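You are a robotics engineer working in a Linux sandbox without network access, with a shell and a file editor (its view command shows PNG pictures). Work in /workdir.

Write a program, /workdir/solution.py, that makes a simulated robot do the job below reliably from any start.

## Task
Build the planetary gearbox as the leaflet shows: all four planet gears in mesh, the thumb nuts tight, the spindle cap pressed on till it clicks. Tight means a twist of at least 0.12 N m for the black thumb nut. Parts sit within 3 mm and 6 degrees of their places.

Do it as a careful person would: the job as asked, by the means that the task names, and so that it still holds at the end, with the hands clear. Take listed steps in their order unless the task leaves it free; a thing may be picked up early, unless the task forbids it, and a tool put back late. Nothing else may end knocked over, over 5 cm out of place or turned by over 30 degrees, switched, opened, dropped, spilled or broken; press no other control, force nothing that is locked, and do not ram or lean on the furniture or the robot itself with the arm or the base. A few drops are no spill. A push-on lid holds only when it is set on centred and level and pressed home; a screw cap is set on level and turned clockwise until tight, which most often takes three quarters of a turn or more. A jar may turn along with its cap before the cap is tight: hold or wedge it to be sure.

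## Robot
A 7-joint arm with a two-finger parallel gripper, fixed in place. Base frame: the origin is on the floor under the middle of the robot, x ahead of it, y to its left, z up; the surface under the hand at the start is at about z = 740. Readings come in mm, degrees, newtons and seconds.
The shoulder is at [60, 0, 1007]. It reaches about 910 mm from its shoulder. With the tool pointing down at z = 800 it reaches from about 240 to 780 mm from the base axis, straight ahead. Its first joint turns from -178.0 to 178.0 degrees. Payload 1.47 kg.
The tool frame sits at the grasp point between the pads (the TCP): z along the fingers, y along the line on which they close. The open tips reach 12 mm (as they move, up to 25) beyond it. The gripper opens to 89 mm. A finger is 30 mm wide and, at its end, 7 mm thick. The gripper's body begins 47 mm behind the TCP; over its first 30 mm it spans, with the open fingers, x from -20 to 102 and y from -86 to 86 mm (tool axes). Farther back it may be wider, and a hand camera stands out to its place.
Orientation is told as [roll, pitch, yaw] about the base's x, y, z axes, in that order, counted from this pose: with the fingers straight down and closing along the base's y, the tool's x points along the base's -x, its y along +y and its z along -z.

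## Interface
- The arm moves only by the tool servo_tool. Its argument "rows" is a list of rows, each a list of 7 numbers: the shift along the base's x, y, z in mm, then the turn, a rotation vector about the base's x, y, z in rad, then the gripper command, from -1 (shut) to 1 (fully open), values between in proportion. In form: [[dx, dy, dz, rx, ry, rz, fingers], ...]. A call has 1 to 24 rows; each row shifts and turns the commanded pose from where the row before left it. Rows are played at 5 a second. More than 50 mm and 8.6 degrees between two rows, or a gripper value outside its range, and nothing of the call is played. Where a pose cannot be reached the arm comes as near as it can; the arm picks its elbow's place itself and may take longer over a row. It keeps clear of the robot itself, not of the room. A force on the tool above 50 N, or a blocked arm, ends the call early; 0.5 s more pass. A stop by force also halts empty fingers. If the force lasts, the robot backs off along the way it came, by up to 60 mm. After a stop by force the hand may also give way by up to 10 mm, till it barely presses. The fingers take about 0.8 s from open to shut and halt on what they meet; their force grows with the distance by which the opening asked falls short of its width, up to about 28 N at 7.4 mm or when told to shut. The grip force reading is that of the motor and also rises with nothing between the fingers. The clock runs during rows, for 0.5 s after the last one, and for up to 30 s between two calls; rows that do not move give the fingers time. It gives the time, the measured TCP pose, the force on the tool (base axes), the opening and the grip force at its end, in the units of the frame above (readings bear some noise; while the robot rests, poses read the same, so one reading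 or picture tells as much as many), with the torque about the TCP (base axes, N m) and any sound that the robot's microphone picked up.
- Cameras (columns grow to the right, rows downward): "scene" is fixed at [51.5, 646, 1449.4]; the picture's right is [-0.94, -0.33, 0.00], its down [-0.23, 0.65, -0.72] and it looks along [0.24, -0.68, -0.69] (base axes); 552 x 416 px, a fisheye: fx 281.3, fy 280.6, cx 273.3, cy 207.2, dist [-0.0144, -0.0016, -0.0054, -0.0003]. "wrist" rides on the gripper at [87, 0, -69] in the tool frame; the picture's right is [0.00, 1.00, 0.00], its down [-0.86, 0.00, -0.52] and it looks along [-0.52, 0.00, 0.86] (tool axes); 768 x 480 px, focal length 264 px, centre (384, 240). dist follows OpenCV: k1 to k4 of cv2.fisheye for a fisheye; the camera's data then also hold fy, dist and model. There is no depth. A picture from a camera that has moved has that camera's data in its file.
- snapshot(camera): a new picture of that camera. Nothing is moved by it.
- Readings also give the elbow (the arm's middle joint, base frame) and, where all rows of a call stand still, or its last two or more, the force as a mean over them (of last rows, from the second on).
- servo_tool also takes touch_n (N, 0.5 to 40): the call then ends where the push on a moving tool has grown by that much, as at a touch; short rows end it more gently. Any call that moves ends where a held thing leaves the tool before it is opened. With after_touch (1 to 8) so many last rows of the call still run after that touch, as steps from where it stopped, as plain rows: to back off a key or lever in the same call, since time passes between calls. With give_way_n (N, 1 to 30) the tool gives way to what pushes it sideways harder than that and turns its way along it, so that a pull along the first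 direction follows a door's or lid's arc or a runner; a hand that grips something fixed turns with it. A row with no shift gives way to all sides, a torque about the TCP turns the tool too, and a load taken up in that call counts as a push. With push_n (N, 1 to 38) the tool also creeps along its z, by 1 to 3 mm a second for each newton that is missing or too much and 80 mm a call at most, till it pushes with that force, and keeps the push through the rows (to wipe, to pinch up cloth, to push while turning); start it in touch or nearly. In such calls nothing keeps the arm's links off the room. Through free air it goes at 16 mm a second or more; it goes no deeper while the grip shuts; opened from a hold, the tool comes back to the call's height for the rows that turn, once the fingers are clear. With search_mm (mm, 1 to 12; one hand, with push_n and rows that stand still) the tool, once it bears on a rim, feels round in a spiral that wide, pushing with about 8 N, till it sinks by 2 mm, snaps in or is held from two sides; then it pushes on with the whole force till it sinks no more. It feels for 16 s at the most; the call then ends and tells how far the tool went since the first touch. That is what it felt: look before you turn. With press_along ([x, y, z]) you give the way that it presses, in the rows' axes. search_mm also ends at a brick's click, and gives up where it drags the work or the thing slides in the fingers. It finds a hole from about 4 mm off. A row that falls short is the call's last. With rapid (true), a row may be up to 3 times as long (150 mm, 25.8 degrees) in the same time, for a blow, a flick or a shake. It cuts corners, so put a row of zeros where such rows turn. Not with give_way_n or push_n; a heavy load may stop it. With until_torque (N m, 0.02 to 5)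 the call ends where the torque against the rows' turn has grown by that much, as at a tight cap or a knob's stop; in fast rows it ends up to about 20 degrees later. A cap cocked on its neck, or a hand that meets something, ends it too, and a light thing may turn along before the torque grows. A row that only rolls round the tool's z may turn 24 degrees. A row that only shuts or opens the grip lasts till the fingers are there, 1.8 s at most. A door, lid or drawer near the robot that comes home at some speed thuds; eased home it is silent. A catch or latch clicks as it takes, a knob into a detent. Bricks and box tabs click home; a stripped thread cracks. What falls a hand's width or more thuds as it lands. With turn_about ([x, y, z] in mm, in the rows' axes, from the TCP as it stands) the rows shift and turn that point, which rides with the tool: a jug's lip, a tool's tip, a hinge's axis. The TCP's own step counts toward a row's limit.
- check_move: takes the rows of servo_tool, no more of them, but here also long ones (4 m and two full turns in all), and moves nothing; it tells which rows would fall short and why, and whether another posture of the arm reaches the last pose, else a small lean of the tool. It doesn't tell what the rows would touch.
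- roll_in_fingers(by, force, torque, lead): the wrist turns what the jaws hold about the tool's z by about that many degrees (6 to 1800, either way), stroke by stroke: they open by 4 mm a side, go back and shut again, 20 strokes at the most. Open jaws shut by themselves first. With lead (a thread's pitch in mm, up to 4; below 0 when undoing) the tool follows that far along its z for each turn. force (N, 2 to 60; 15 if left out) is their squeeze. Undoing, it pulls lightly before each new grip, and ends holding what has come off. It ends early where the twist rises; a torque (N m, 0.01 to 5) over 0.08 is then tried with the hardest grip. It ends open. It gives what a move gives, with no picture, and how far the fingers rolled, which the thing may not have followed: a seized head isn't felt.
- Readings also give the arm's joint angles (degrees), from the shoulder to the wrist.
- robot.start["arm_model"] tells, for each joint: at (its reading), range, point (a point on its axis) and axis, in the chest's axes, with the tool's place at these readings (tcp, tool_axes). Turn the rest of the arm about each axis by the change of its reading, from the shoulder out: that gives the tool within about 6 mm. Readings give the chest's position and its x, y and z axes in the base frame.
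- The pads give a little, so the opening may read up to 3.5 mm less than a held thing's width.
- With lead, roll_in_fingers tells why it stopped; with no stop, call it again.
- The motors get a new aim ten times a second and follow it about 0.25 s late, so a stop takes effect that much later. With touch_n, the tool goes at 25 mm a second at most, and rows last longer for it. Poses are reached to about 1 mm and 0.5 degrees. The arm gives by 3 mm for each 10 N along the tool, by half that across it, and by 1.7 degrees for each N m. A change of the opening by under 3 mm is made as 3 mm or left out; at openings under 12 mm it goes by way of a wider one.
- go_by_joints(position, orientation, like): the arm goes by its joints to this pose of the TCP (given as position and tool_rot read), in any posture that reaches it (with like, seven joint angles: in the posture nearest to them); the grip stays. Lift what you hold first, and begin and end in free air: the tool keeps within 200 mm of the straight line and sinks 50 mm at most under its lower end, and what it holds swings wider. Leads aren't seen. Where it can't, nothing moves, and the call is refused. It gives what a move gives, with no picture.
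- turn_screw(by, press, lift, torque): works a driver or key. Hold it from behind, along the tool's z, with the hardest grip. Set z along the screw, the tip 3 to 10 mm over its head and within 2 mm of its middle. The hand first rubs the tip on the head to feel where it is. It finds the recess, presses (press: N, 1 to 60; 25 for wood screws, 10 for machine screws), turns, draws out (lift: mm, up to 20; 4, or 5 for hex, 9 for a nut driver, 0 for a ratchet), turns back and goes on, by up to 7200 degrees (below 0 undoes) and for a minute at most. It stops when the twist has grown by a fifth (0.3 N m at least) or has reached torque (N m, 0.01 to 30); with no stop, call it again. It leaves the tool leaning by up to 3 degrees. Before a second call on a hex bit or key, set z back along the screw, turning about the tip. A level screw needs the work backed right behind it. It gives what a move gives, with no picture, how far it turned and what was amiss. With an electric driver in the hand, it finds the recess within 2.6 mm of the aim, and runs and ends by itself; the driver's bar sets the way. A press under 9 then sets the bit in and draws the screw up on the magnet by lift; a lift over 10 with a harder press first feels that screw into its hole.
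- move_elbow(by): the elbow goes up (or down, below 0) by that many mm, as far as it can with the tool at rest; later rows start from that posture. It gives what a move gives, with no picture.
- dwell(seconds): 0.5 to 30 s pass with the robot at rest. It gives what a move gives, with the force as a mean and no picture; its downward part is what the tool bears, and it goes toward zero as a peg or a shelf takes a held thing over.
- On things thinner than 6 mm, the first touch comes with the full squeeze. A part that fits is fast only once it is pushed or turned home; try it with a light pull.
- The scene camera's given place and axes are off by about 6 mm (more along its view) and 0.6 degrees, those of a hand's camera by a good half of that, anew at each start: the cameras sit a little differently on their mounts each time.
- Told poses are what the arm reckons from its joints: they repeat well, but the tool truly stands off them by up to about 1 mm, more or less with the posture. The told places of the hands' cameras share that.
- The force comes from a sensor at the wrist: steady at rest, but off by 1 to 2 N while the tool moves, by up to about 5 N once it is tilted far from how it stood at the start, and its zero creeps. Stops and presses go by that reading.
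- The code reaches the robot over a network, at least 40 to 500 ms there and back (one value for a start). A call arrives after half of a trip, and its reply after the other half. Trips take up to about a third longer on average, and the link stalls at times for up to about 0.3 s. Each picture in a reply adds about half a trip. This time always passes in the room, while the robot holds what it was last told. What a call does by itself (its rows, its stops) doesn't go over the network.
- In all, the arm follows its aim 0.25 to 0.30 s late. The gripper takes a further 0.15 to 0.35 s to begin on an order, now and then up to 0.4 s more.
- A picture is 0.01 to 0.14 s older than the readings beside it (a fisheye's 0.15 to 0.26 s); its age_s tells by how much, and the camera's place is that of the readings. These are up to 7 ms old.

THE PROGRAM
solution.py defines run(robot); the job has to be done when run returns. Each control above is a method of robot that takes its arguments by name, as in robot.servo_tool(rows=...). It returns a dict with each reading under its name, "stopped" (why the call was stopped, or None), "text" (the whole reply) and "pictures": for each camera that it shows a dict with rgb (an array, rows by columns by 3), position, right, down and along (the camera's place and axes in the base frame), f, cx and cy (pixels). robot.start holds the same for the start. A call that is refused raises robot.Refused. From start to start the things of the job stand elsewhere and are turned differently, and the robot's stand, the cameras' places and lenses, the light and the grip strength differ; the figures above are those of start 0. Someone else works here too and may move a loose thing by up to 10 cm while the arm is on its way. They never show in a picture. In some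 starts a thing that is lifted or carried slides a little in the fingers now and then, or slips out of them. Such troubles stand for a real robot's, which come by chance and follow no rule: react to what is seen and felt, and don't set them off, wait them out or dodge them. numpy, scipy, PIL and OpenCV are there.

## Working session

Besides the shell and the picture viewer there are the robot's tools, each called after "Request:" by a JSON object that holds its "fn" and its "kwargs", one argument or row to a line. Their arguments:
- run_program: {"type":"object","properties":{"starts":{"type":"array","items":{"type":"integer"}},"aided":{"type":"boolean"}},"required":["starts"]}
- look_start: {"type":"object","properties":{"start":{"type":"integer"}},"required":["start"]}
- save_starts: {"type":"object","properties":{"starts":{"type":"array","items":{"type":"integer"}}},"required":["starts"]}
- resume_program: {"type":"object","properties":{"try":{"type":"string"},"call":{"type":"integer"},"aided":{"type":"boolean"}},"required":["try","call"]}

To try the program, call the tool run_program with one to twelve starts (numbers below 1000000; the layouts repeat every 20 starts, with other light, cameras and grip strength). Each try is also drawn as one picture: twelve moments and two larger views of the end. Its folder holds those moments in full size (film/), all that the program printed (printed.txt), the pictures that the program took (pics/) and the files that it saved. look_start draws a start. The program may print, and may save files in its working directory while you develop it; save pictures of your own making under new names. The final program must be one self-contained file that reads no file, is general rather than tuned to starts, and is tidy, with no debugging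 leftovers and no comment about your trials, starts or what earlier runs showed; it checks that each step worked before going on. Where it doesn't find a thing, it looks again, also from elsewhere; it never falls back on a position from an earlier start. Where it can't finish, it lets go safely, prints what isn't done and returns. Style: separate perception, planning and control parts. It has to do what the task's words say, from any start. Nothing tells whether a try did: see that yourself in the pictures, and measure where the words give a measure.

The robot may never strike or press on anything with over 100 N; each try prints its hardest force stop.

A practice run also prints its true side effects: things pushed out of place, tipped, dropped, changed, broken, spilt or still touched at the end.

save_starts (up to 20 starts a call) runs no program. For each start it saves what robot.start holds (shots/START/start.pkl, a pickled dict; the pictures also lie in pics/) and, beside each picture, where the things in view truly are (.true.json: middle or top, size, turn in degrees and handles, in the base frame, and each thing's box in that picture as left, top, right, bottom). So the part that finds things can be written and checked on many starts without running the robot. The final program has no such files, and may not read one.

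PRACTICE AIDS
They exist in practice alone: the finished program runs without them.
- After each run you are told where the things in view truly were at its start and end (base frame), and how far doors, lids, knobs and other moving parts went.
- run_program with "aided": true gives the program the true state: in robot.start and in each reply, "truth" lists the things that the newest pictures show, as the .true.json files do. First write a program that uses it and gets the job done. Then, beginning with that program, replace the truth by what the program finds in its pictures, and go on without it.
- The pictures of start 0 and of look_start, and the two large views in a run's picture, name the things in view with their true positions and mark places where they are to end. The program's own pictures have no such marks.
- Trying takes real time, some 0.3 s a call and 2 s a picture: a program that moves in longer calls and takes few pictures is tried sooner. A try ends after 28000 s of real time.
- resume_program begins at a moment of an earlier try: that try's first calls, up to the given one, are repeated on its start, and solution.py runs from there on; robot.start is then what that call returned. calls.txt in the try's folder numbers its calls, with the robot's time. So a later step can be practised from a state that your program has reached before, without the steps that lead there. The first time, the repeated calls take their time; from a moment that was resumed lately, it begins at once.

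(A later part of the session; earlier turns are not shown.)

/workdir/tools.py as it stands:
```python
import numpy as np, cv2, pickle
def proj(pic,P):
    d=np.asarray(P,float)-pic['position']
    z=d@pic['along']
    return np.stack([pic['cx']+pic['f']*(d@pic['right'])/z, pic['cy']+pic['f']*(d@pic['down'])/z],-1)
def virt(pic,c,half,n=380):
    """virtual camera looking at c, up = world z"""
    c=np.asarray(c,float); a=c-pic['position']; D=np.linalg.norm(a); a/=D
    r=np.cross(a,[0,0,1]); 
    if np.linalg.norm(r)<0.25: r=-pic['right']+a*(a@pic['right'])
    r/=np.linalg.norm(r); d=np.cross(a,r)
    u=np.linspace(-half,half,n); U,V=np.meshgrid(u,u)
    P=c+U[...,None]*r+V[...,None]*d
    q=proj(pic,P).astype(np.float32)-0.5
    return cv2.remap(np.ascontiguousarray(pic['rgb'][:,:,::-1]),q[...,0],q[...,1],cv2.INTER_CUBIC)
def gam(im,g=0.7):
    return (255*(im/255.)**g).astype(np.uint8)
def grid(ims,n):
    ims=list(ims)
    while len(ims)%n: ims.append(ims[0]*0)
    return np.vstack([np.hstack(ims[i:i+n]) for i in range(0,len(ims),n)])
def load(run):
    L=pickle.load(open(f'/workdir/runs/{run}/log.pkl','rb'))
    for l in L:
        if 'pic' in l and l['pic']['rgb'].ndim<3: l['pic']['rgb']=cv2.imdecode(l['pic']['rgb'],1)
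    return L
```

View /workdir/tmp/a.png

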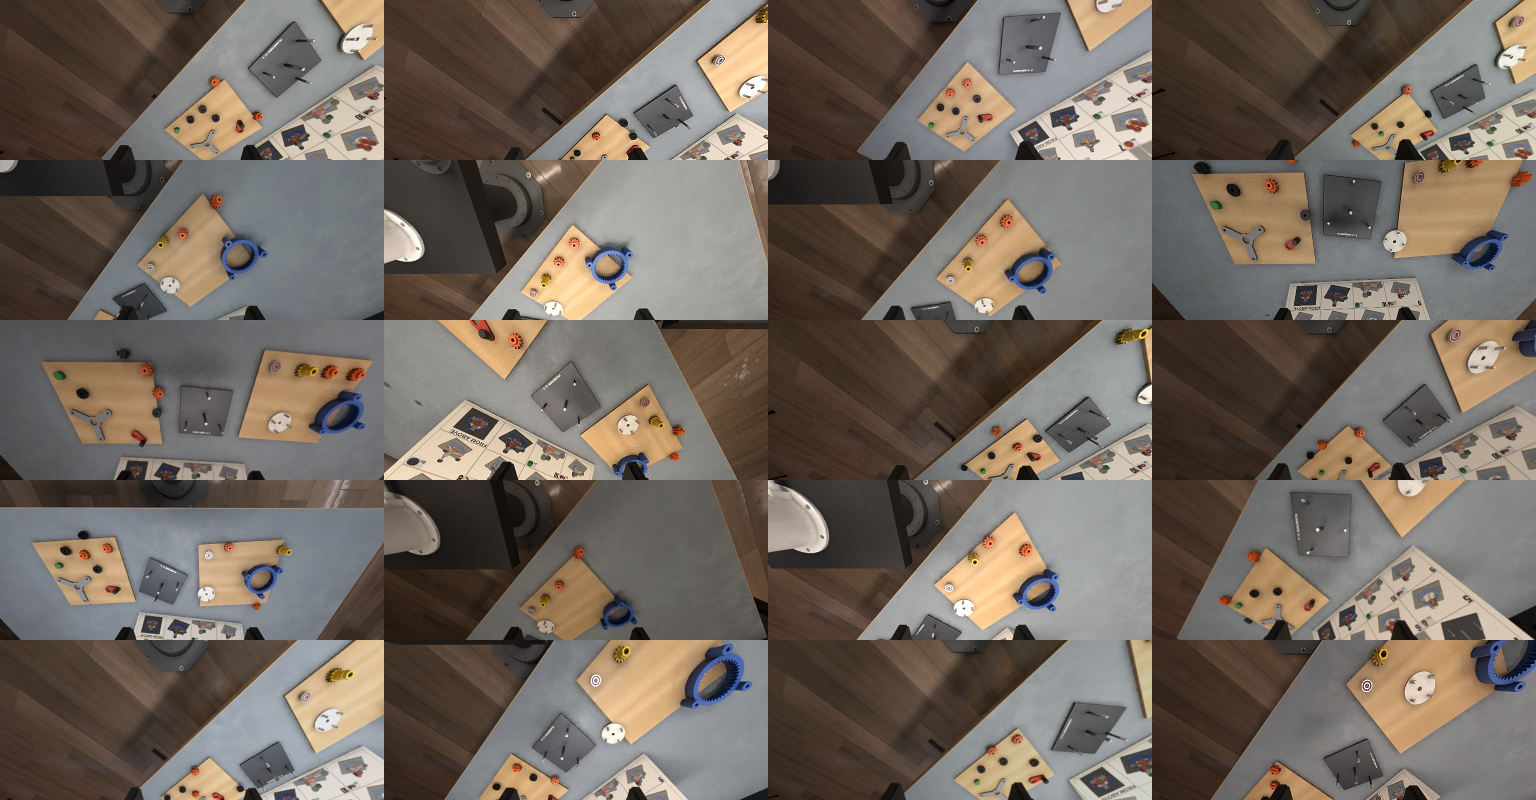

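```bash
cd /workdir && ls && wc -l src/* dev/* tools.py
```

```text
dev
pics
runs
shots
solution.py
src
start0
tmp
tools.py
  111 src/00_head.py
  167 src/10_solids.py
   39 src/15_parts.py
   89 dev/ba.py
   69 dev/collect.py
   40 dev/shapefit.py
   26 tools.py
  541 total
```

```bash
cd /workdir && cat src/00_head.py src/10_solids.py src/15_parts.py
```

```text
"""Builds the planetary gearbox of the leaflet with one arm and its wrist camera.

The file has five parts: geometry and models of the parts, perception, planning,
control of the arm, and the job itself.  Lengths are in mm, angles in degrees.
"""
from functools import cached_property

import cv2
import numpy as np
from scipy import ndimage
from scipy.spatial.transform import Rotation

cv2.setNumThreads(1)

UP = np.array([0.0, 0.0, 1.0])
TABLE_Z = 740.0
BOARD_Z = TABLE_Z + 9.0


# =============================================================================
# Geometry
# =============================================================================

def unit(v):
    v = np.asarray(v, float)
    return v / np.maximum(np.linalg.norm(v, axis=-1, keepdims=True), 1e-9)


def wrap(angle, period=360.0):
    return (angle + period / 2) % period - period / 2


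def heading(v):
    return np.degrees(np.arctan2(v[1], v[0]))


def towards(angle):
    """The level unit vector with this heading."""
    return np.array([np.cos(np.radians(angle)), np.sin(np.radians(angle)), 0.0])


def turn(axis, angle):
    return Rotation.from_rotvec(unit(axis) * np.radians(angle)).as_matrix()


def turn_vector(matrix):
    return Rotation.from_matrix(matrix).as_rotvec()


def angle_between(a, b):
    return np.degrees(np.arccos(np.clip(unit(a) @ unit(b), -1, 1)))


def swing(a, b):
    """The smallest rotation that takes direction a to direction b."""
    axis = np.cross(a, b)
    if np.linalg.norm(axis) < 1e-9:
        axis = np.cross(a, [0.6, 0.8, 0.0] if abs(a[2]) > 0.5 else UP)
    return turn(axis, angle_between(a, b))


class Pose:
    """A rigid transform: rotation R, then shift p."""

    def __init__(self, p=(0, 0, 0), R=None):
        self.p = np.array(p, float)
        self.R = np.eye(3) if R is None else np.array(R, float)

    @staticmethod
    def level(p, yaw=0.0):
        return Pose(p, turn(UP, yaw))

    def __matmul__(self, other):
        return Pose(self.R @ other.p + self.p, self.R @ other.R)

    def __call__(self, points):
        return np.asarray(points, float) @ self.R.T + self.p

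    def inverse(self):
        return Pose(-self.R.T @ self.p, self.R.T)

    def shifted(self, shift):
        return Pose(self.p + shift, self.R)

    def turned(self, rotation, about=None):
        about = self.p if about is None else about
        return Pose(about + rotation @ (self.p - about), rotation @ self.R)

    def nudged(self, step):
        """This pose after a step of three shifts and a rotation vector."""
        return Pose(self.p + step[:3], Rotation.from_rotvec(step[3:]).as_matrix() @ self.R)

    def step_to(self, other):
        return np.r_[other.p - self.p, turn_vector(other.R @ self.R.T)]

    def gap_to(self, other):
        step = self.step_to(other)
        return np.linalg.norm(step[:3]), np.degrees(np.linalg.norm(step[3:]))

    @property
    def axis(self):
        return self.R[:, 2]

    @property
    def tilt(self):
        return angle_between(self.axis, UP)

    @property
    def yaw(self):
        return heading((swing(self.axis, UP) @ self.R)[:, 0])


def circle(radius, centre=(0, 0), count=48):
    angles = np.arange(count) * 2 * np.pi / count
    return np.array(centre, float)[:2] + radius * np.c_[np.cos(angles), np.sin(angles)]


def rectangle(width, depth):
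    return np.array([[1, -1], [1, 1], [-1, 1], [-1, -1]]) * [width / 2, depth / 2]


def toothed(count, flank, phase=0.0):
    """Outline with `count` teeth; `flank` lists (radius, half width) from root to tip."""
    radii, halves = np.array(flank, float).T
    offsets = np.arcsin(halves / radii)
    angles = np.radians(phase + np.arange(count) * 360 / count)[:, None] + np.r_[-offsets, offsets[::-1]]
    radii = np.r_[radii, radii[::-1]]
    return np.stack([radii * np.cos(angles), radii * np.sin(angles)], -1).reshape(-1, 2)


def outline_depth(outline, points):
    """How far each 2D point lies inside a polygon (negative outside)."""
    low = outline.min(0) - 3
    size = np.ceil((outline.max(0) + 3 - low) * 8).astype(int)
    mask = np.zeros(size[::-1], np.uint8)
    cv2.fillPoly(mask, [np.round((outline - low) * 8 * 16).astype(np.int32)], 1, shift=4)
    depth = (cv2.distanceTransform(mask, cv2.DIST_L2, 5) - cv2.distanceTransform(1 - mask, cv2.DIST_L2, 5)) / 8
    cells = (points - low) * 8
    return ndimage.map_coordinates(depth, [cells[:, 1], cells[:, 0]], order=1, mode="nearest") - 0.06


def outline_edges(outline, z, spacing):
    """Evenly spread points and tangents along a closed outline at height z."""
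    sides = np.roll(outline, -1, 0) - outline
    ends = np.cumsum(np.linalg.norm(sides, axis=1))
    count = max(12, int(ends[-1] / spacing))
    along = (np.arange(count) + 0.5) * ends[-1] / count
    side = np.searchsorted(ends, along)
    tangents = unit(sides[side])
    points = outline[side] + sides[side] - tangents * (ends[side] - along)[:, None]
    return np.c_[points, np.full(count, z)], np.c_[tangents, np.zeros(count)]


class Prism:
    """A polygon drawn out along z; only a ribbed one shows more than its upper rim clearly."""

    def __init__(self, outline, z0, z1, ribbed=True):
        self.outline, self.z0, self.z1, self.ribbed = np.array(outline, float), z0, z1, ribbed
        self.corners = np.vstack([np.c_[self.outline, np.full(len(self.outline), z)] for z in (z0, z1)])

    def depth(self, xy, z):
        return np.minimum(outline_depth(self.outline, xy)[:, None], np.minimum(z - self.z0, self.z1 - z))

    def edges(self, spacing):
        found = [outline_edges(self.outline, z, spacing) for z in (self.z0, self.z1)]
        if not self.ribbed:
            return found[1:]
        sides = unit(np.roll(self.outline, -1, 0) - self.outline)
        sharp = self.outline[np.sum(sides * np.roll(sides, 1, 0), 1) < 0.7]
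        heights = np.arange(self.z0 + spacing, self.z1 - spacing / 2, 2 * spacing)
        points = np.array([[*corner, z] for corner in sharp for z in heights]).reshape(-1, 3)
        return found + [(points, np.tile(UP, (len(points), 1)))]

    def limbs(self, eye, spacing):
        return []


class Round:
    """A body of revolution; `profile` lists (radius, z) from bottom to top."""

    def __init__(self, profile, centre=(0, 0)):
        self.radii, self.heights = np.array(profile, float).T
        self.centre = np.array(centre, float)[:2]
        self.corners = np.vstack([np.c_[circle(r, self.centre, 24), np.full(24, z)] for r, z in profile])

    def depth(self, xy, z):
        radial = np.interp(z, self.heights, self.radii) - np.linalg.norm(xy - self.centre, axis=1)[:, None]
        return np.minimum(radial, np.minimum(z - self.heights[0], self.heights[-1] - z))

    def edges(self, spacing):
        return [outline_edges(circle(r, self.centre, 96), z, spacing) for r, z in zip(self.radii, self.heights)]

    def limbs(self, eye, spacing):
        """The lines along which the straight wall turns away from an eye."""
        offset = eye[:2] - self.centre
        found = []
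        for r, r1, z0, z1 in zip(self.radii, self.radii[1:], self.heights, self.heights[1:]):
            if r == r1 and np.linalg.norm(offset) > 1.5 * r:
                half = np.degrees(np.arccos(r / np.linalg.norm(offset)))
                points = np.array([[*(self.centre + r * towards(heading(offset) + side)[:2]), z]
                                   for side in (-half, half) for z in np.arange(z0 + spacing / 2, z1, spacing)])
                found.append((points.reshape(-1, 3), np.tile(UP, (len(points), 1))))
        return found


def rod(radius, z0, z1, centre=(0, 0), tip=None):
    """A cylinder; tip = (radius, length) tapers its upper end."""
    top = [(radius, z1)] if tip is None else [(radius, z1 - tip[1]), (tip[0], z1)]
    return Round([(radius, z0)] + top, centre)


class Shape:
    """Solids less holes, with the edges that a camera can see on them; marks add edges of colour."""

    CELL = 0.5

    def __init__(self, solids, holes=(), spacing=1.0, marks=()):
        self.solids, self.holes, self.spacing, self.marks = list(solids), list(holes), spacing, list(marks)
        self.corners = np.vstack([solid.corners for solid in self.solids])
        self.low, self.high = self.corners.min(0), self.corners.max(0)
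        self.height = self.high[2]
        self.radius = np.linalg.norm(self.corners[:, :2], axis=1).max()

    @cached_property
    def depths(self):
        """Depth under the surface on a grid, in tenths of a mm."""
        x, y, z = (np.arange(a - 1, b + 1.4, self.CELL, dtype=np.float32) for a, b in zip(self.low, self.high))
        grid = np.full((len(x), len(y), len(z)), -20, np.int8)
        for sign, pieces in ((1, self.solids), (-1, self.holes)):
            for piece in pieces:
                low, high = piece.corners.min(0) - 1.5, piece.corners.max(0) + 1.5
                box = tuple(slice(*np.searchsorted(v, [a, b])) for v, a, b in zip((x, y, z), low, high))
                xy = np.stack(np.meshgrid(x[box[0]], y[box[1]], indexing="ij"), -1)
                depth = piece.depth(xy.reshape(-1, 2), z[box[2]] if sign > 0 else piece.corners[:, 2].mean(keepdims=True))
                depth = np.clip(depth * 10, -20, 20).round().astype(np.int8)
                depth = depth.reshape(*xy.shape[:2], -1)
                grid[box] = np.maximum(grid[box], depth) if sign > 0 else np.minimum(grid[box], -depth)
        return grid

    def depth_at(self, points):
        cells = (points.reshape(-1, 3) - (self.low - 1)) / self.CELL
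        depth = ndimage.map_coordinates(self.depths, cells.T, np.float32, order=1, cval=-20)
        return depth.reshape(points.shape[:-1]) / 10

    @cached_property
    def creases(self):
        """Points and tangents of the sharp edges, without those buried in a solid or in a flat face."""
        found = [edge for piece in self.solids + self.holes for edge in piece.edges(self.spacing)]
        points, tangents = (np.vstack(column) for column in zip(*found))
        across = unit(np.cross(tangents, UP) + np.cross(tangents, [1e-3, 0, 0]))
        ring = circle(0.9, count=24)
        probes = (points[:, None] + ring[:, :1] * across[:, None] + ring[:, 1:] * np.cross(tangents, across)[:, None])
        filled = (self.depth_at(probes) > -0.02).mean(1)
        keep = (np.abs(self.depth_at(points)) < 0.35) & (filled > 0.04) & (filled < 0.9) & (np.abs(filled - 0.52) > 0.06)
        marked = [edge for mark in self.marks for edge in mark.edges(self.spacing)]
        return tuple(np.vstack(column) for column in zip((points[keep], tangents[keep]), *marked))

    def edges(self, eye):
        limbs = [limb for solid in self.solids for limb in solid.limbs(eye, self.spacing)]
        return (np.vstack(column) for column in zip(self.creases, *limbs))

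    def hides(self, points, eye, margin=0.2):
        """Whether the way from each point to the eye leads through this shape."""
        rays = unit(eye - points)
        with np.errstate(divide="ignore", invalid="ignore"):
            bounds = np.stack([(self.low - margin - points) / rays, (self.high + margin - points) / rays])
        near = np.maximum(np.nanmax(bounds.min(0), 1), 0)
        far = np.nanmin(bounds.max(0), 1)
        hidden = np.zeros(len(points), bool)
        crossing = np.flatnonzero(far > near)
        if len(crossing):
            lengths = (far - near)[crossing]
            steps = near[crossing, None] + lengths[:, None] * np.linspace(0, 1, int(lengths.max() / 0.8) + 2)
            cells = (points[crossing, None] + steps[..., None] * rays[crossing, None] - (self.low - 1)) / self.CELL
            cells = np.clip(cells + 0.5, 0, np.array(self.depths.shape) - 1).astype(np.intp)
            hidden[crossing] = (self.depths[cells[..., 0], cells[..., 1], cells[..., 2]] > 10 * margin).any(1)
        return hidden


# =============================================================================
# The parts, each with its origin in the middle of its underside
# =============================================================================

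STUDS = [54.5 * towards(a) for a in (90, 210, 330)]
PINS = [24.0 * towards(a) for a in (0, 90, 180, 270)]
GEAR = toothed(12, [(9.6, 1.35), (11.3, 1.5), (12.7, 1.15), (14.0, 0.4)])
RING_BORE = toothed(36, [(34.9, 2.6), (36.7, 1.55), (38.7, 0.65)], phase=5)


def bracket_arm(stud):
    along, across = unit(stud[:2]), unit([-stud[1], stud[0]])
    end = [stud[:2] + 9.6 * (np.sin(a) * along - np.cos(a) * across) for a in np.linspace(0, np.pi, 13)]
    return np.array([-9.6 * across, *end, 9.6 * across])


def hull(*outlines):
    return cv2.convexHull(np.vstack(outlines).astype(np.float32))[:, 0].astype(float)


SHAPES = {
    "base": Shape([Prism(rectangle(132, 132), 0, 9), rod(4, 8, 76, tip=(2.8, 2.5))]
                  + [rod(2.9, 8, 62.4, stud, tip=(2.05, 2)) for stud in STUDS], spacing=2.0),
    "bearing": Shape([rod(10.8, 0, 7)], [rod(4.1, 0, 7)], spacing=0.8, marks=[rod(6.3, 0, 7), rod(9, 0, 7)]),
    "carrier": Shape([rod(30, 0, 6)] + [rod(3, 5, 24.2, pin, tip=(1.9, 2.2)) for pin in PINS], [rod(4.2, 0, 6)]),
    "ring": Shape([rod(46.5, 0, 26.8)] + [rod(8.5, 0, 38.6, stud) for stud in STUDS],
                  [Prism(RING_BORE, 0, 26.8, ribbed=False)] + [rod(3.3, 0, 38.6, stud) for stud in STUDS], spacing=1.5),
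    "sun": Shape([Prism(GEAR, 0, 14), rod(9, 13, 33.8), Prism(circle(8.35, count=6), 33, 42)], [rod(4.4, 0, 42)],
                 spacing=0.8),
    "planet": Shape([Prism(GEAR, 0, 13.7), rod(6.9, 13, 22.7)], [rod(3.2, 0, 22.7)], spacing=0.8),
    "bracket": Shape([rod(17, 0, 7.5)] + [Prism(bracket_arm(stud), 0, 7.5) for stud in STUDS],
                     [rod(9.7, 0, 7.5)] + [rod(3.6, 0, 7.5, stud) for stud in STUDS], spacing=1.5),
    "nut": Shape([rod(6.5, 0, 6), rod(12.15, 5.5, 14)], [rod(3.35, 0, 14)], spacing=0.8),
    "crank": Shape([Prism(hull(circle(13), circle(8, (30, 0))), 0, 8), rod(7.5, 7, 32, (30, 0), tip=(6, 2))],
                   [Prism(circle(8.9, count=6), 0, 8)]),
    "cap": Shape([rod(8.95, 0, 15, tip=(7.1, 2.3))], [rod(4, 0, 9)], spacing=0.8),
}
```

```bash
cd /workdir && cat tools.py dev/shapefit.py dev/ba.py dev/collect.py
```

```text
import numpy as np, cv2, pickle
def proj(pic,P):
    d=np.asarray(P,float)-pic['position']
    z=d@pic['along']
    return np.stack([pic['cx']+pic['f']*(d@pic['right'])/z, pic['cy']+pic['f']*(d@pic['down'])/z],-1)
def virt(pic,c,half,n=380):
    """virtual camera looking at c, up = world z"""
    c=np.asarray(c,float); a=c-pic['position']; D=np.linalg.norm(a); a/=D
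    r=np.cross(a,[0,0,1]); 
    if np.linalg.norm(r)<0.25: r=-pic['right']+a*(a@pic['right'])
    r/=np.linalg.norm(r); d=np.cross(a,r)
    u=np.linspace(-half,half,n); U,V=np.meshgrid(u,u)
    P=c+U[...,None]*r+V[...,None]*d
    q=proj(pic,P).astype(np.float32)-0.5
    return cv2.remap(np.ascontiguousarray(pic['rgb'][:,:,::-1]),q[...,0],q[...,1],cv2.INTER_CUBIC)
def gam(im,g=0.7):
    return (255*(im/255.)**g).astype(np.uint8)
def grid(ims,n):
    ims=list(ims)
    while len(ims)%n: ims.append(ims[0]*0)
    return np.vstack([np.hstack(ims[i:i+n]) for i in range(0,len(ims),n)])
def load(run):
    L=pickle.load(open(f'/workdir/runs/{run}/log.pkl','rb'))
    for l in L:
        if 'pic' in l and l['pic']['rgb'].ndim<3: l['pic']['rgb']=cv2.imdecode(l['pic']['rgb'],1)
    return L
"""bundle adjustment with per-edge-group offsets"""
import sys; sys.path.insert(0,'/workdir')
from tools import *
for f in ('00_head','10_solids','15_parts'): exec(open(f'/workdir/src/{f}.py').read())
np.set_printoptions(precision=2,suppress=True,linewidth=160)
def cam_of(pic): return Pose(pic['position'],Rotation.from_matrix(np.c_[pic['right'],pic['down'],pic['along']]).as_matrix())
def project(cam,P,f=264.5):
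    q=(P-cam.p)@cam.R
    return q[:,:2]/q[:,2:]*f+[383.5,239.5], q
def peaks(img,uv,n,reach):
    s=np.arange(-reach-1,reach+1.01,0.5); t=np.c_[-n[:,1],n[:,0]]
    prof=0
    for k in (-0.7,0,0.7):
        g=(uv[:,None]+s[None,:,None]*n[:,None]+k*t[:,None]).astype(np.float32)
        prof=prof+cv2.remap(img,g[...,0],g[...,1],cv2.INTER_CUBIC,borderMode=cv2.BORDER_REPLICATE)/3
    g=np.linalg.norm(prof[:,2:]-prof[:,:-2],axis=2); s=s[1:-1]
    a,b,c=g[:,:-2],g[:,1:-1],g[:,2:]
    pk=(b>a)&(b>=c)
    off=s[1:-1]+0.25*(a-c)/np.minimum(a-2*b+c,-1e-6)
    return np.where(pk,off,0),np.where(pk,b,0)
def groups(shape,eye):
    out=[]
    allc=shape.creases[0]
    from scipy.spatial import cKDTree
    tr=cKDTree(allc)
    for i,pc in enumerate(shape.solids+shape.holes+shape.marks):
        hole=i>=len(shape.solids)
        for j,(P,T) in enumerate(pc.edges(shape.spacing)):
            if len(P)==0: continue
            k=tr.query(P)[0]<1e-6
            if k.sum()==0: continue
            P,T=P[k],T[k]
            if abs(T[0,2])>0.5:
                c=pc.outline.mean(0); N=unit(np.c_[P[:,:2]-c,0*P[:,0]])
            else: N=np.c_[T[:,1],-T[:,0],0*T[:,0]]
            out.append((i,f'e{j}',P,T,N))
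        if not hole:
            for P,T in pc.limbs(eye,shape.spacing):
                if len(P): out.append((i,'limb',P,T,unit(np.c_[P[:,:2]-pc.centre,0*P[:,0]])))
    return out
exec(open('/workdir/dev/shapefit.py').read())
L=load('003_start5')
T={'base':([403,269,740],-15),'bearing':([221,314,756],0),'carrier':([286,367,749],157),'ring':([140,526,749],-74),'sun':([153,359,749],-48),'planet':([123,396,749],-40),
       'bracket':([667,108,749],-34),'crank':([591,167,749],-75),'nut':([515,26,749],0),'cap':([623,-20,749],0)}
M=[Pose(*l['pose']).inverse()@cam_of(l['pic']) for l in L]
print('mount',np.mean([m.p for m in M],0),np.std([m.p for m in M],0),np.degrees(np.mean([turn_vector(m.R) for m in M],0)),np.degrees(np.std([turn_vector(m.R) for m in M],0)))
B={}
for k,(p,y) in T.items():
    s=SHAPES[k]; c=(s.low+s.high)/2*[1,1,0]; R=turn(UP,y); B[k]=Pose(np.array(p)-R@c,R)
def draw(l,B,C,n=380):
    k=l['tag']; cam=cam_of(l['pic'])@C; s=SHAPES[k]; b=B[k]
    eye=b.inverse()(cam.p); P,Tn=s.edges(eye); P=P[~s.hides(P,eye)]
    uv,_=project(cam,b(P)); lo=uv.min(0); hi=uv.max(0); c=(lo+hi)/2; h=(hi-lo).max()/2*1.2; sc=n/2/h
    A=np.array([[sc,0,n/2-sc*c[0]],[0,sc,n/2-sc*c[1]]])
    im=gam(cv2.warpAffine(l['pic']['rgb'][:,:,::-1],A,(n,n),flags=cv2.INTER_CUBIC))
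    for u in uv@A[:,:2].T+A[:,2]: cv2.circle(im,tuple((u*16).astype(int)),12,(255,255,0),-1,cv2.LINE_AA,4)
    return im
if __name__=='__main__':
    cv2.imwrite('/workdir/tmp/a.png',grid([draw(l,B,Pose(),300) for l in L[2::4]],5))
def em(off,g,pred,sig,g0):
    st=g**2/(g**2+g0**2)
    w=st*np.exp(-0.5*((off-pred[:,None])/sig)**2)
    tot=w.sum(1); W=tot/(tot+0.15)*np.minimum(1,(w*st).sum(1)/np.maximum(tot,1e-9))
    return (w*off).sum(1)/np.maximum(tot,1e-9),W
def solve(L,B,C,D,f,reach,sigs,free_groups=False,view_sig=0.3,G=None,free_f=False):
    names=list(B); gid={}; obs=[]; G=G if G is not None else {}
    for vi,l in enumerate(L):
        k=l['tag']; s=SHAPES[k]; b=B[k]; cam=cam_of(l['pic']).nudged(D[vi])@C; eye=b.inverse()(cam.p)
        img=l.setdefault('f',cv2.GaussianBlur(l['pic']['rgb'].astype(np.float32),(0,0),0.5))
        for i,e,P,Tn,N in groups(s,eye):
            v=~s.hides(P,eye); P,Tn,N=P[v],Tn[v],N[v]
            if len(P)==0: continue
            key=(k,i,e); go=G.get(key,np.zeros(3)); pc=(s.solids+s.holes+s.marks)[i]; cc=unit(np.r_[getattr(pc,'centre',[0,0]),0]); P=P+N*go[0]+UP*go[1]+cc*go[2]
            Pw=b(P); uv,q=project(cam,Pw,f); t=project(cam,Pw+0.1*Tn@b.R.T,f)[0]-uv
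            ok=(uv[:,0]>8)&(uv[:,0]<760)&(uv[:,1]>8)&(uv[:,1]<400)&(np.linalg.norm(t,axis=1)>0.04)
            if ok.sum()==0: continue
            uv,q,t,Pw,N=uv[ok],q[ok],unit(t[ok]),Pw[ok],N[ok]@b.R.T; n=np.c_[-t[:,1],t[:,0]]
            off,g=peaks(img,uv,n,reach)
            gc=f/q[:,2:]*np.c_[n,-(n*q[:,:2]).sum(1)/q[:,2]]; Gw=gc@cam.R.T
            gid.setdefault(key,len(gid))
            obs.append((vi,k,key,off,g,np.c_[Gw,np.cross(Pw-b.p,Gw)],np.c_[-gc,-np.cross(q,gc)],np.c_[-Gw,-np.cross(Pw-cam.p,Gw)],np.c_[(Gw*N).sum(1),Gw[:,2],Gw@(b.R@cc)],(n*q[:,:2]).sum(1)/q[:,2]))
    nb=6*len(names); nv=6*len(L); n=nb+7+nv+3*len(gid)
    x=np.zeros(n); pr=np.zeros(n); x0=np.zeros(n)
    for i,k in enumerate(names):
        pr[6*i:6*i+6]=[1/25,1/25,1/0.05**2,1e8,1e8,1e2]; x0[6*i+2]=T[k][0][2]-B[k].p[2]
    pr[nb:nb+7]=[1/16]*3+[1/0.01**2]*3+[0.1 if free_f else 1e8]; x0[nb:nb+6]=C.step_to(Pose())
    pr[nb+7:nb+7+nv]=np.tile([1/view_sig**2]*3+[1/(view_sig*0.003)**2]*3,len(L)); x0[nb+7:nb+7+nv]=-D.ravel()
    pr[nb+7+nv:]=1/0.7**2 if free_groups else 1e8
    for key,j in gid.items():
        o=nb+7+nv+3*j
        if free_groups: x0[o:o+3]=-G.get(key,np.zeros(3))
    for sig in sigs:
        H=np.diag(pr); r=pr*x0; res=[]; cnt={}
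        for vi,k,key,off,g,Jb,Jc,Jv,Jg,Jf in obs:
            idx=np.r_[6*names.index(k)+np.arange(6),nb+np.arange(7),nb+7+6*vi+np.arange(6),nb+7+nv+3*gid[key]+np.arange(3)]
            J=np.c_[Jb,Jc,Jf,Jv,Jg]; y,W=em(off,g,J@x[idx],sig,8)
            res.append(np.c_[y-J@x[idx],W]); cnt[key]=cnt.get(key,0)+W.sum(); W=W/max(sig,0.6)**2
            H[np.ix_(idx,idx)]+=J.T@(J*W[:,None]); r[idx]+=J.T@(W*y)
        x=np.linalg.solve(H,r)
    res=np.vstack(res); sd=np.sqrt(np.diag(np.linalg.inv(H)))
    print('rms',np.sqrt((res[:,0]**2*res[:,1]).sum()/res[:,1].sum()).round(3),'support',res[:,1].mean().round(3))
    for i,k in enumerate(names): B[k]=B[k].nudged(x[6*i:6*i+6])
    C=C@Pose().nudged(x[nb:nb+6]); D=D+x[nb+7:nb+7+nv].reshape(-1,6); f=f+x[nb+6]
    info={}
    for key,j in gid.items():
        o=nb+7+nv+3*j; G[key]=G.get(key,np.zeros(3))+x[o:o+3]; info[key]=(sd[o:o+3],cnt[key])
    return C,D,f,G,info
if __name__=='__main__':
    L=[l for i,l in enumerate(L) if not (l['tag']=='sun' and i%4==0)]
    C=Pose(); D=np.zeros((len(L),6)); f=264.5; G={}
    for reach,sigs in [(10,[6,5,4,3]),(8,[4,3,2]),(5,[3,2,1.5]),(4,[2,1.5,1])]:
        C,D,f,G,info=solve(L,B,C,D,f,reach,sigs,False,0.1)
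    for reach,sigs in [(5,[2,1.5]),(4,[1.5,1,1]),(3,[1,.8,.7]),(3,[.8,.7,.6]),(3,[.7,.6,.6])]:
        C,D,f,G,info=solve(L,B,C,D,f,reach,sigs,True,0.25,G)
    print(C.p,np.degrees(turn_vector(C.R)),f)
    for k,b in B.items(): print(k,b.p,round(b.yaw,2))
    last=None
    for key in sorted(G):
        if info.get(key,(0,0))[1]>15:
            if key[0]!=last: print('\n'+key[0],end=': '); last=key[0]
            print(f"{key[1]}{key[2]} r{G[key][0]:+.2f}"+(f" z{G[key][1]:+.2f}" if info[key][0][1]<0.4 else '')+(f" c{G[key][2]:+.2f}" if info[key][0][2]<0.4 else ''),end='; ')
    E=np.array([(lambda t:t.R@((t.inverse()@cam_of(l['pic'])).p-[87,0,-69]))(Pose(*l['pose'])) for l in L]); E-=E.mean(0)
    print('\nD std',D[:,:3].std(0),np.degrees(D[:,3:].std(0)),'E std',E.std(0),'corr',[np.corrcoef(D[:,i],E[:,i])[0,1].round(2) for i in range(3)])
    ims=[]
    for vi,l in enumerate(L):
        if vi in (2,6,10,14,17,21,25,29,33,37):
            cam=cam_of(l['pic']); ims.append(draw(l,B,cam.inverse()@cam.nudged(D[vi])@C,310))
    cv2.imwrite('/workdir/tmp/a.png',grid(ims,5))
    pickle.dump(dict(C=(C.p,C.R),D=D,B={k:(b.p,b.R) for k,b in B.items()}),open('/workdir/tmp/ba.pkl','wb'))
import numpy as np, pickle, time, cv2
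from scipy.spatial.transform import Rotation as Rot
R0=np.diag([-1.,1,-1])
def pose(r):
    return np.array(r['position'],float), Rot.from_euler('xyz',r['tool_rot'],degrees=True).as_matrix()@R0
def Rt(yaw,pitch=0):
    return Rot.from_euler('z',yaw,degrees=True).as_matrix()@Rot.from_euler('y',pitch,degrees=True).as_matrix()@R0
class A:
    def __init__(s,robot):
        s.r=robot; s.last=robot.start; s.g=1; s.log=[]
    def call(s,name,**kw):
        t=time.time(); t0=s.last['time']
        try: r=getattr(s.r,name)(**kw)
        except s.r.Refused as e:
            print(name,'REFUSED',e); return None
        if 'position' in r: s.last=r
        print(f"{name} real {time.time()-t:.1f} sim {s.last['time']-t0:.1f} clock {time.time()%10000:.0f}",*( [r['position'],r['tool_rot'],r['joint angles'],r['stopped']] if 'position' in r else []))
        return r
    def go(s,p,R,g=None,step=(48,8.4),**kw):
        if g is not None: s.g=g
        p0,Ra=pose(s.last)
        d=np.array(p)-p0; w=Rot.from_matrix(R@Ra.T).as_rotvec()
        n=int(max(1,np.ceil(np.linalg.norm(d)/step[0]),np.ceil(np.degrees(np.linalg.norm(w))/step[1])))
        rows=[list(d/n)+list(w/n)+[s.g]]*n+[[0]*6+[s.g]]*1
        while rows:
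            s.call('servo_tool',rows=rows[:24],**kw); rows=rows[24:]
    def jump(s,p,R):
        az=np.degrees(np.arctan2(p[1],p[0]-60)); e=Rot.from_matrix(R@R0).as_euler('xyz',degrees=True)
        q7=(az-e[2]-180+180)%360-180
        return s.call('go_by_joints',position=[float(x) for x in p],orientation=[float(x) for x in e],like=[float(az),10,0,110,0,60,float(q7)])
    def snap(s,tag):
        r=s.call('snapshot',camera='wrist'); pic=dict(r['pictures']['wrist']); pic['rgb']=cv2.imencode('.png',pic['rgb'])[1]
        s.log.append(dict(tag=tag,pic=pic,pose=pose(s.last),width=s.last['grip_width'],truth=r.get('truth')))
        return r
def run(robot):
    a=A(robot)
    th={}
    def note(r):
        for t in r['truth']: th[(t['name'],tuple(t['centre']))]=t
    note(robot.start)
    p,R=pose(a.last)
    a.go([p[0],p[1],1090],R)
    print(a.call('dwell',seconds=2)['text'])
    print(a.call('check_move',rows=[[300,0,-250,0,0,0,1],[0,0,0,0,0,3,1]]))
    azs=[-55,0,55]
    if p[1]>0: azs=azs[::-1]
    for az in azs:
        u=np.array([np.cos(np.radians(az)),np.sin(np.radians(az)),0])
        r=a.jump(np.array([60,0,1090])+u*500,Rt(az+180))
        note(a.snap('sweep'))
    print(r['text'])
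    b=[t for t in th.values() if t['name']=='gearbox base'][0]; c=np.array(b['centre'])
    az=np.degrees(np.arctan2(c[1],c[0]-60))
    a.jump(c*[1,1,0]+[0,0,950],Rt(az+180))
    for i,(dy,pitch) in enumerate([(180,0),(270,0),(90,0)]):
        R=Rt(az+dy,pitch); p=c-R[:,0]*20; p[2]=860
        if i==0: a.go(p,R)
        elif i==1: a.go(p,R,step=(100,24),rapid=True)
        else: a.jump(p,R)
        note(a.snap('base'))
    for t in list(th.values()):
        if t['tilt']>10:
            c=np.array(t['centre']); az=np.degrees(np.arctan2(c[1],c[0]-60))
            for dy in (100,170) if len(a.log)%4<2 else (170,100):
                R=Rt(az+dy); p=c-R[:,0]*25; p[2]=835
                rr=np.hypot(p[0]-60,p[1])
                if rr>700: p[:2]=np.array([60,0])+(p[:2]-[60,0])*700/rr
                a.go(p,R,step=(100,24),rapid=True); a.snap(t)
    pickle.dump(a.log,open('log.pkl','wb'))
```

View /workdir/start0/pics/000_scene.png

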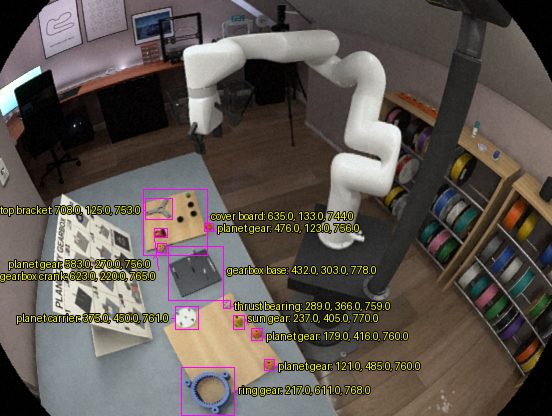

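```bash
cd /workdir && python -c "
from tools import *
import json
L=load('004_start7')
print([l['tag'] if isinstance(l['tag'],str) else l['tag']['name'] for l in L])
cv2.imwrite('tmp/a.png',grid([l['pic']['rgb'][:,:,::-1] for l in L[:4]],2))
print(L[0]['truth'][:3])
s=pickle.load(open('shots/0/start.pkl','rb')); print(s['arm_model']); print(s.keys())
"; cat shots/7/pics/000_scene.true.json | head -c 1500
```

```text
['sweep', 'sweep', 'sweep', 'base', 'base', 'base', 'planet carrier', 'planet carrier', 'planet gear', 'planet gear', 'planet gear', 'planet gear', 'black thumb nut', 'black thumb nut']
[{'name': 'gearbox base', 'centre': [406.0, -99.0, 778.0], 'size': [132.0, 132.0, 76.0], 'yaw': 84.0, 'tilt': 0, 'foot_top_z': [740.0, 816.0]}, {'name': 'planet carrier', 'centre': [483.0, 24.0, 760.0], 'size': [60.0, 60.0, 24.0], 'yaw': 76.0, 'tilt': 15, 'foot_top_z': [738.0, 781.0]}, {'name': 'ring gear', 'centre': [519.0, 262.0, 766.0], 'size': [111.0, 108.0, 39.0], 'yaw': -162.0, 'tilt': 6, 'foot_top_z': [739.0, 793.0]}]
{'at': [87.38, -37.42, -59.83, 115.83, -31.77, 86.01, -143.94], 'range': [[-175.0, 175.0], [-116.0, 118.0], [-175.0, 175.0], [-3.0, 181.0], [-175.0, 175.0], [-95.0, 178.0], [-175.0, 175.0]], 'point': [[60.0, 0.0, 0.0], [60.0, 0.0, 0.0], [51.9, -177.9, 232.7], [98.2, -159.0, 248.7], [402.0, 12.1, 290.1], [402.0, 12.1, 290.1], [463.3, 56.8, 193.0]], 'axis': [[0.0, 0.0, 1.0], [-0.999, 0.0457, 0.0], [-0.0278, -0.6071, 0.7942], [-0.4707, 0.7088, 0.5254], [0.8059, 0.5878, -0.0711], [-0.5893, 0.8079, 0.0003], [-0.0014, -0.0007, -1.0]], 'slides': [False, False, False, False, False, False, False], 'tcp': [463.1, 56.7, 43.2], 'tool_axes': [[-1.0, -0.0008, 0.0014], [-0.0008, 1.0, -0.0007], [-0.0014, -0.0007, -1.0]]}
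dict_keys(['stopped', 'text', 'time', 'position', 'tool_rot', 'ft_force', 'torque', 'grip_width', 'grip_force', 'joint angles', 'elbow', 'chest position', 'chest axes', 'pictures', 'arm_model'])
{"time_s": 0.0, "things": [{"name": "gearbox base", "centre": [406.0, -99.0, 778.0], "size": [132.0, 132.0, 76.0], "yaw": 84.0, "tilt": 0, "foot_top_z": [740.0, 816.0], "box": [165, 166, 206, 205]}, {"name": "thrust bearing", "centre": [342.0, 50.0, 759.0], "size": [22.0, 22.0, 7.0], "yaw": -86.0, "tilt": 0, "foot_top_z": [756.0, 763.0]}, {"name": "planet carrier", "centre": [483.0, 24.0, 760.0], "size": [60.0, 60.0, 24.0], "yaw": 76.0, "tilt": 15, "foot_top_z": [738.0, 781.0], "box": [155, 207, 174, 225]}, {"name": "ring gear", "centre": [519.0, 262.0, 766.0], "size": [111.0, 108.0, 39.0], "yaw": -162.0, "tilt": 6, "foot_top_z": [739.0, 793.0], "box": [138, 263, 192, 318]}, {"name": "sun gear", "centre": [320.0, 104.0, 770.0], "size": [28.0, 28.0, 42.0], "yaw": -67.0, "tilt": 0, "foot_top_z": [749.0, 791.0], "box": [219, 209, 230, 226]}, {"name": "planet gear", "centre": [347.0, 280.0, 757.0], "size": [28.0, 28.0, 23.0], "yaw": 82.0, "tilt": 32, "foot_top_z": [739.0, 775.0], "box": [226, 267, 240, 280]}, {"name": "planet gear", "centre": [313.0, 159.0, 760.0], "size": [28.0, 28.0, 23.0], "yaw": -116.0, "tilt": 0, "foot_top_z": [749.0, 772.0], "box": [227, 227, 238, 239]}, {"name": "planet gear", "centre": [298.0, -224.0, 752.0], "size": [28.0, 28.0, 23.0], "yaw": 96.0, "tilt": 125, "foot_top_z": [732.0, 773.0], "box": [203, 154, 212, 163]}, {"name": "planet gear", "centre": [355.0, -276.0, 760.0], "size": [28.0, 28.0, 23.0], "yaw": 151.0, "tilt": 0, "foot_top_z": [749.0, 772
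```

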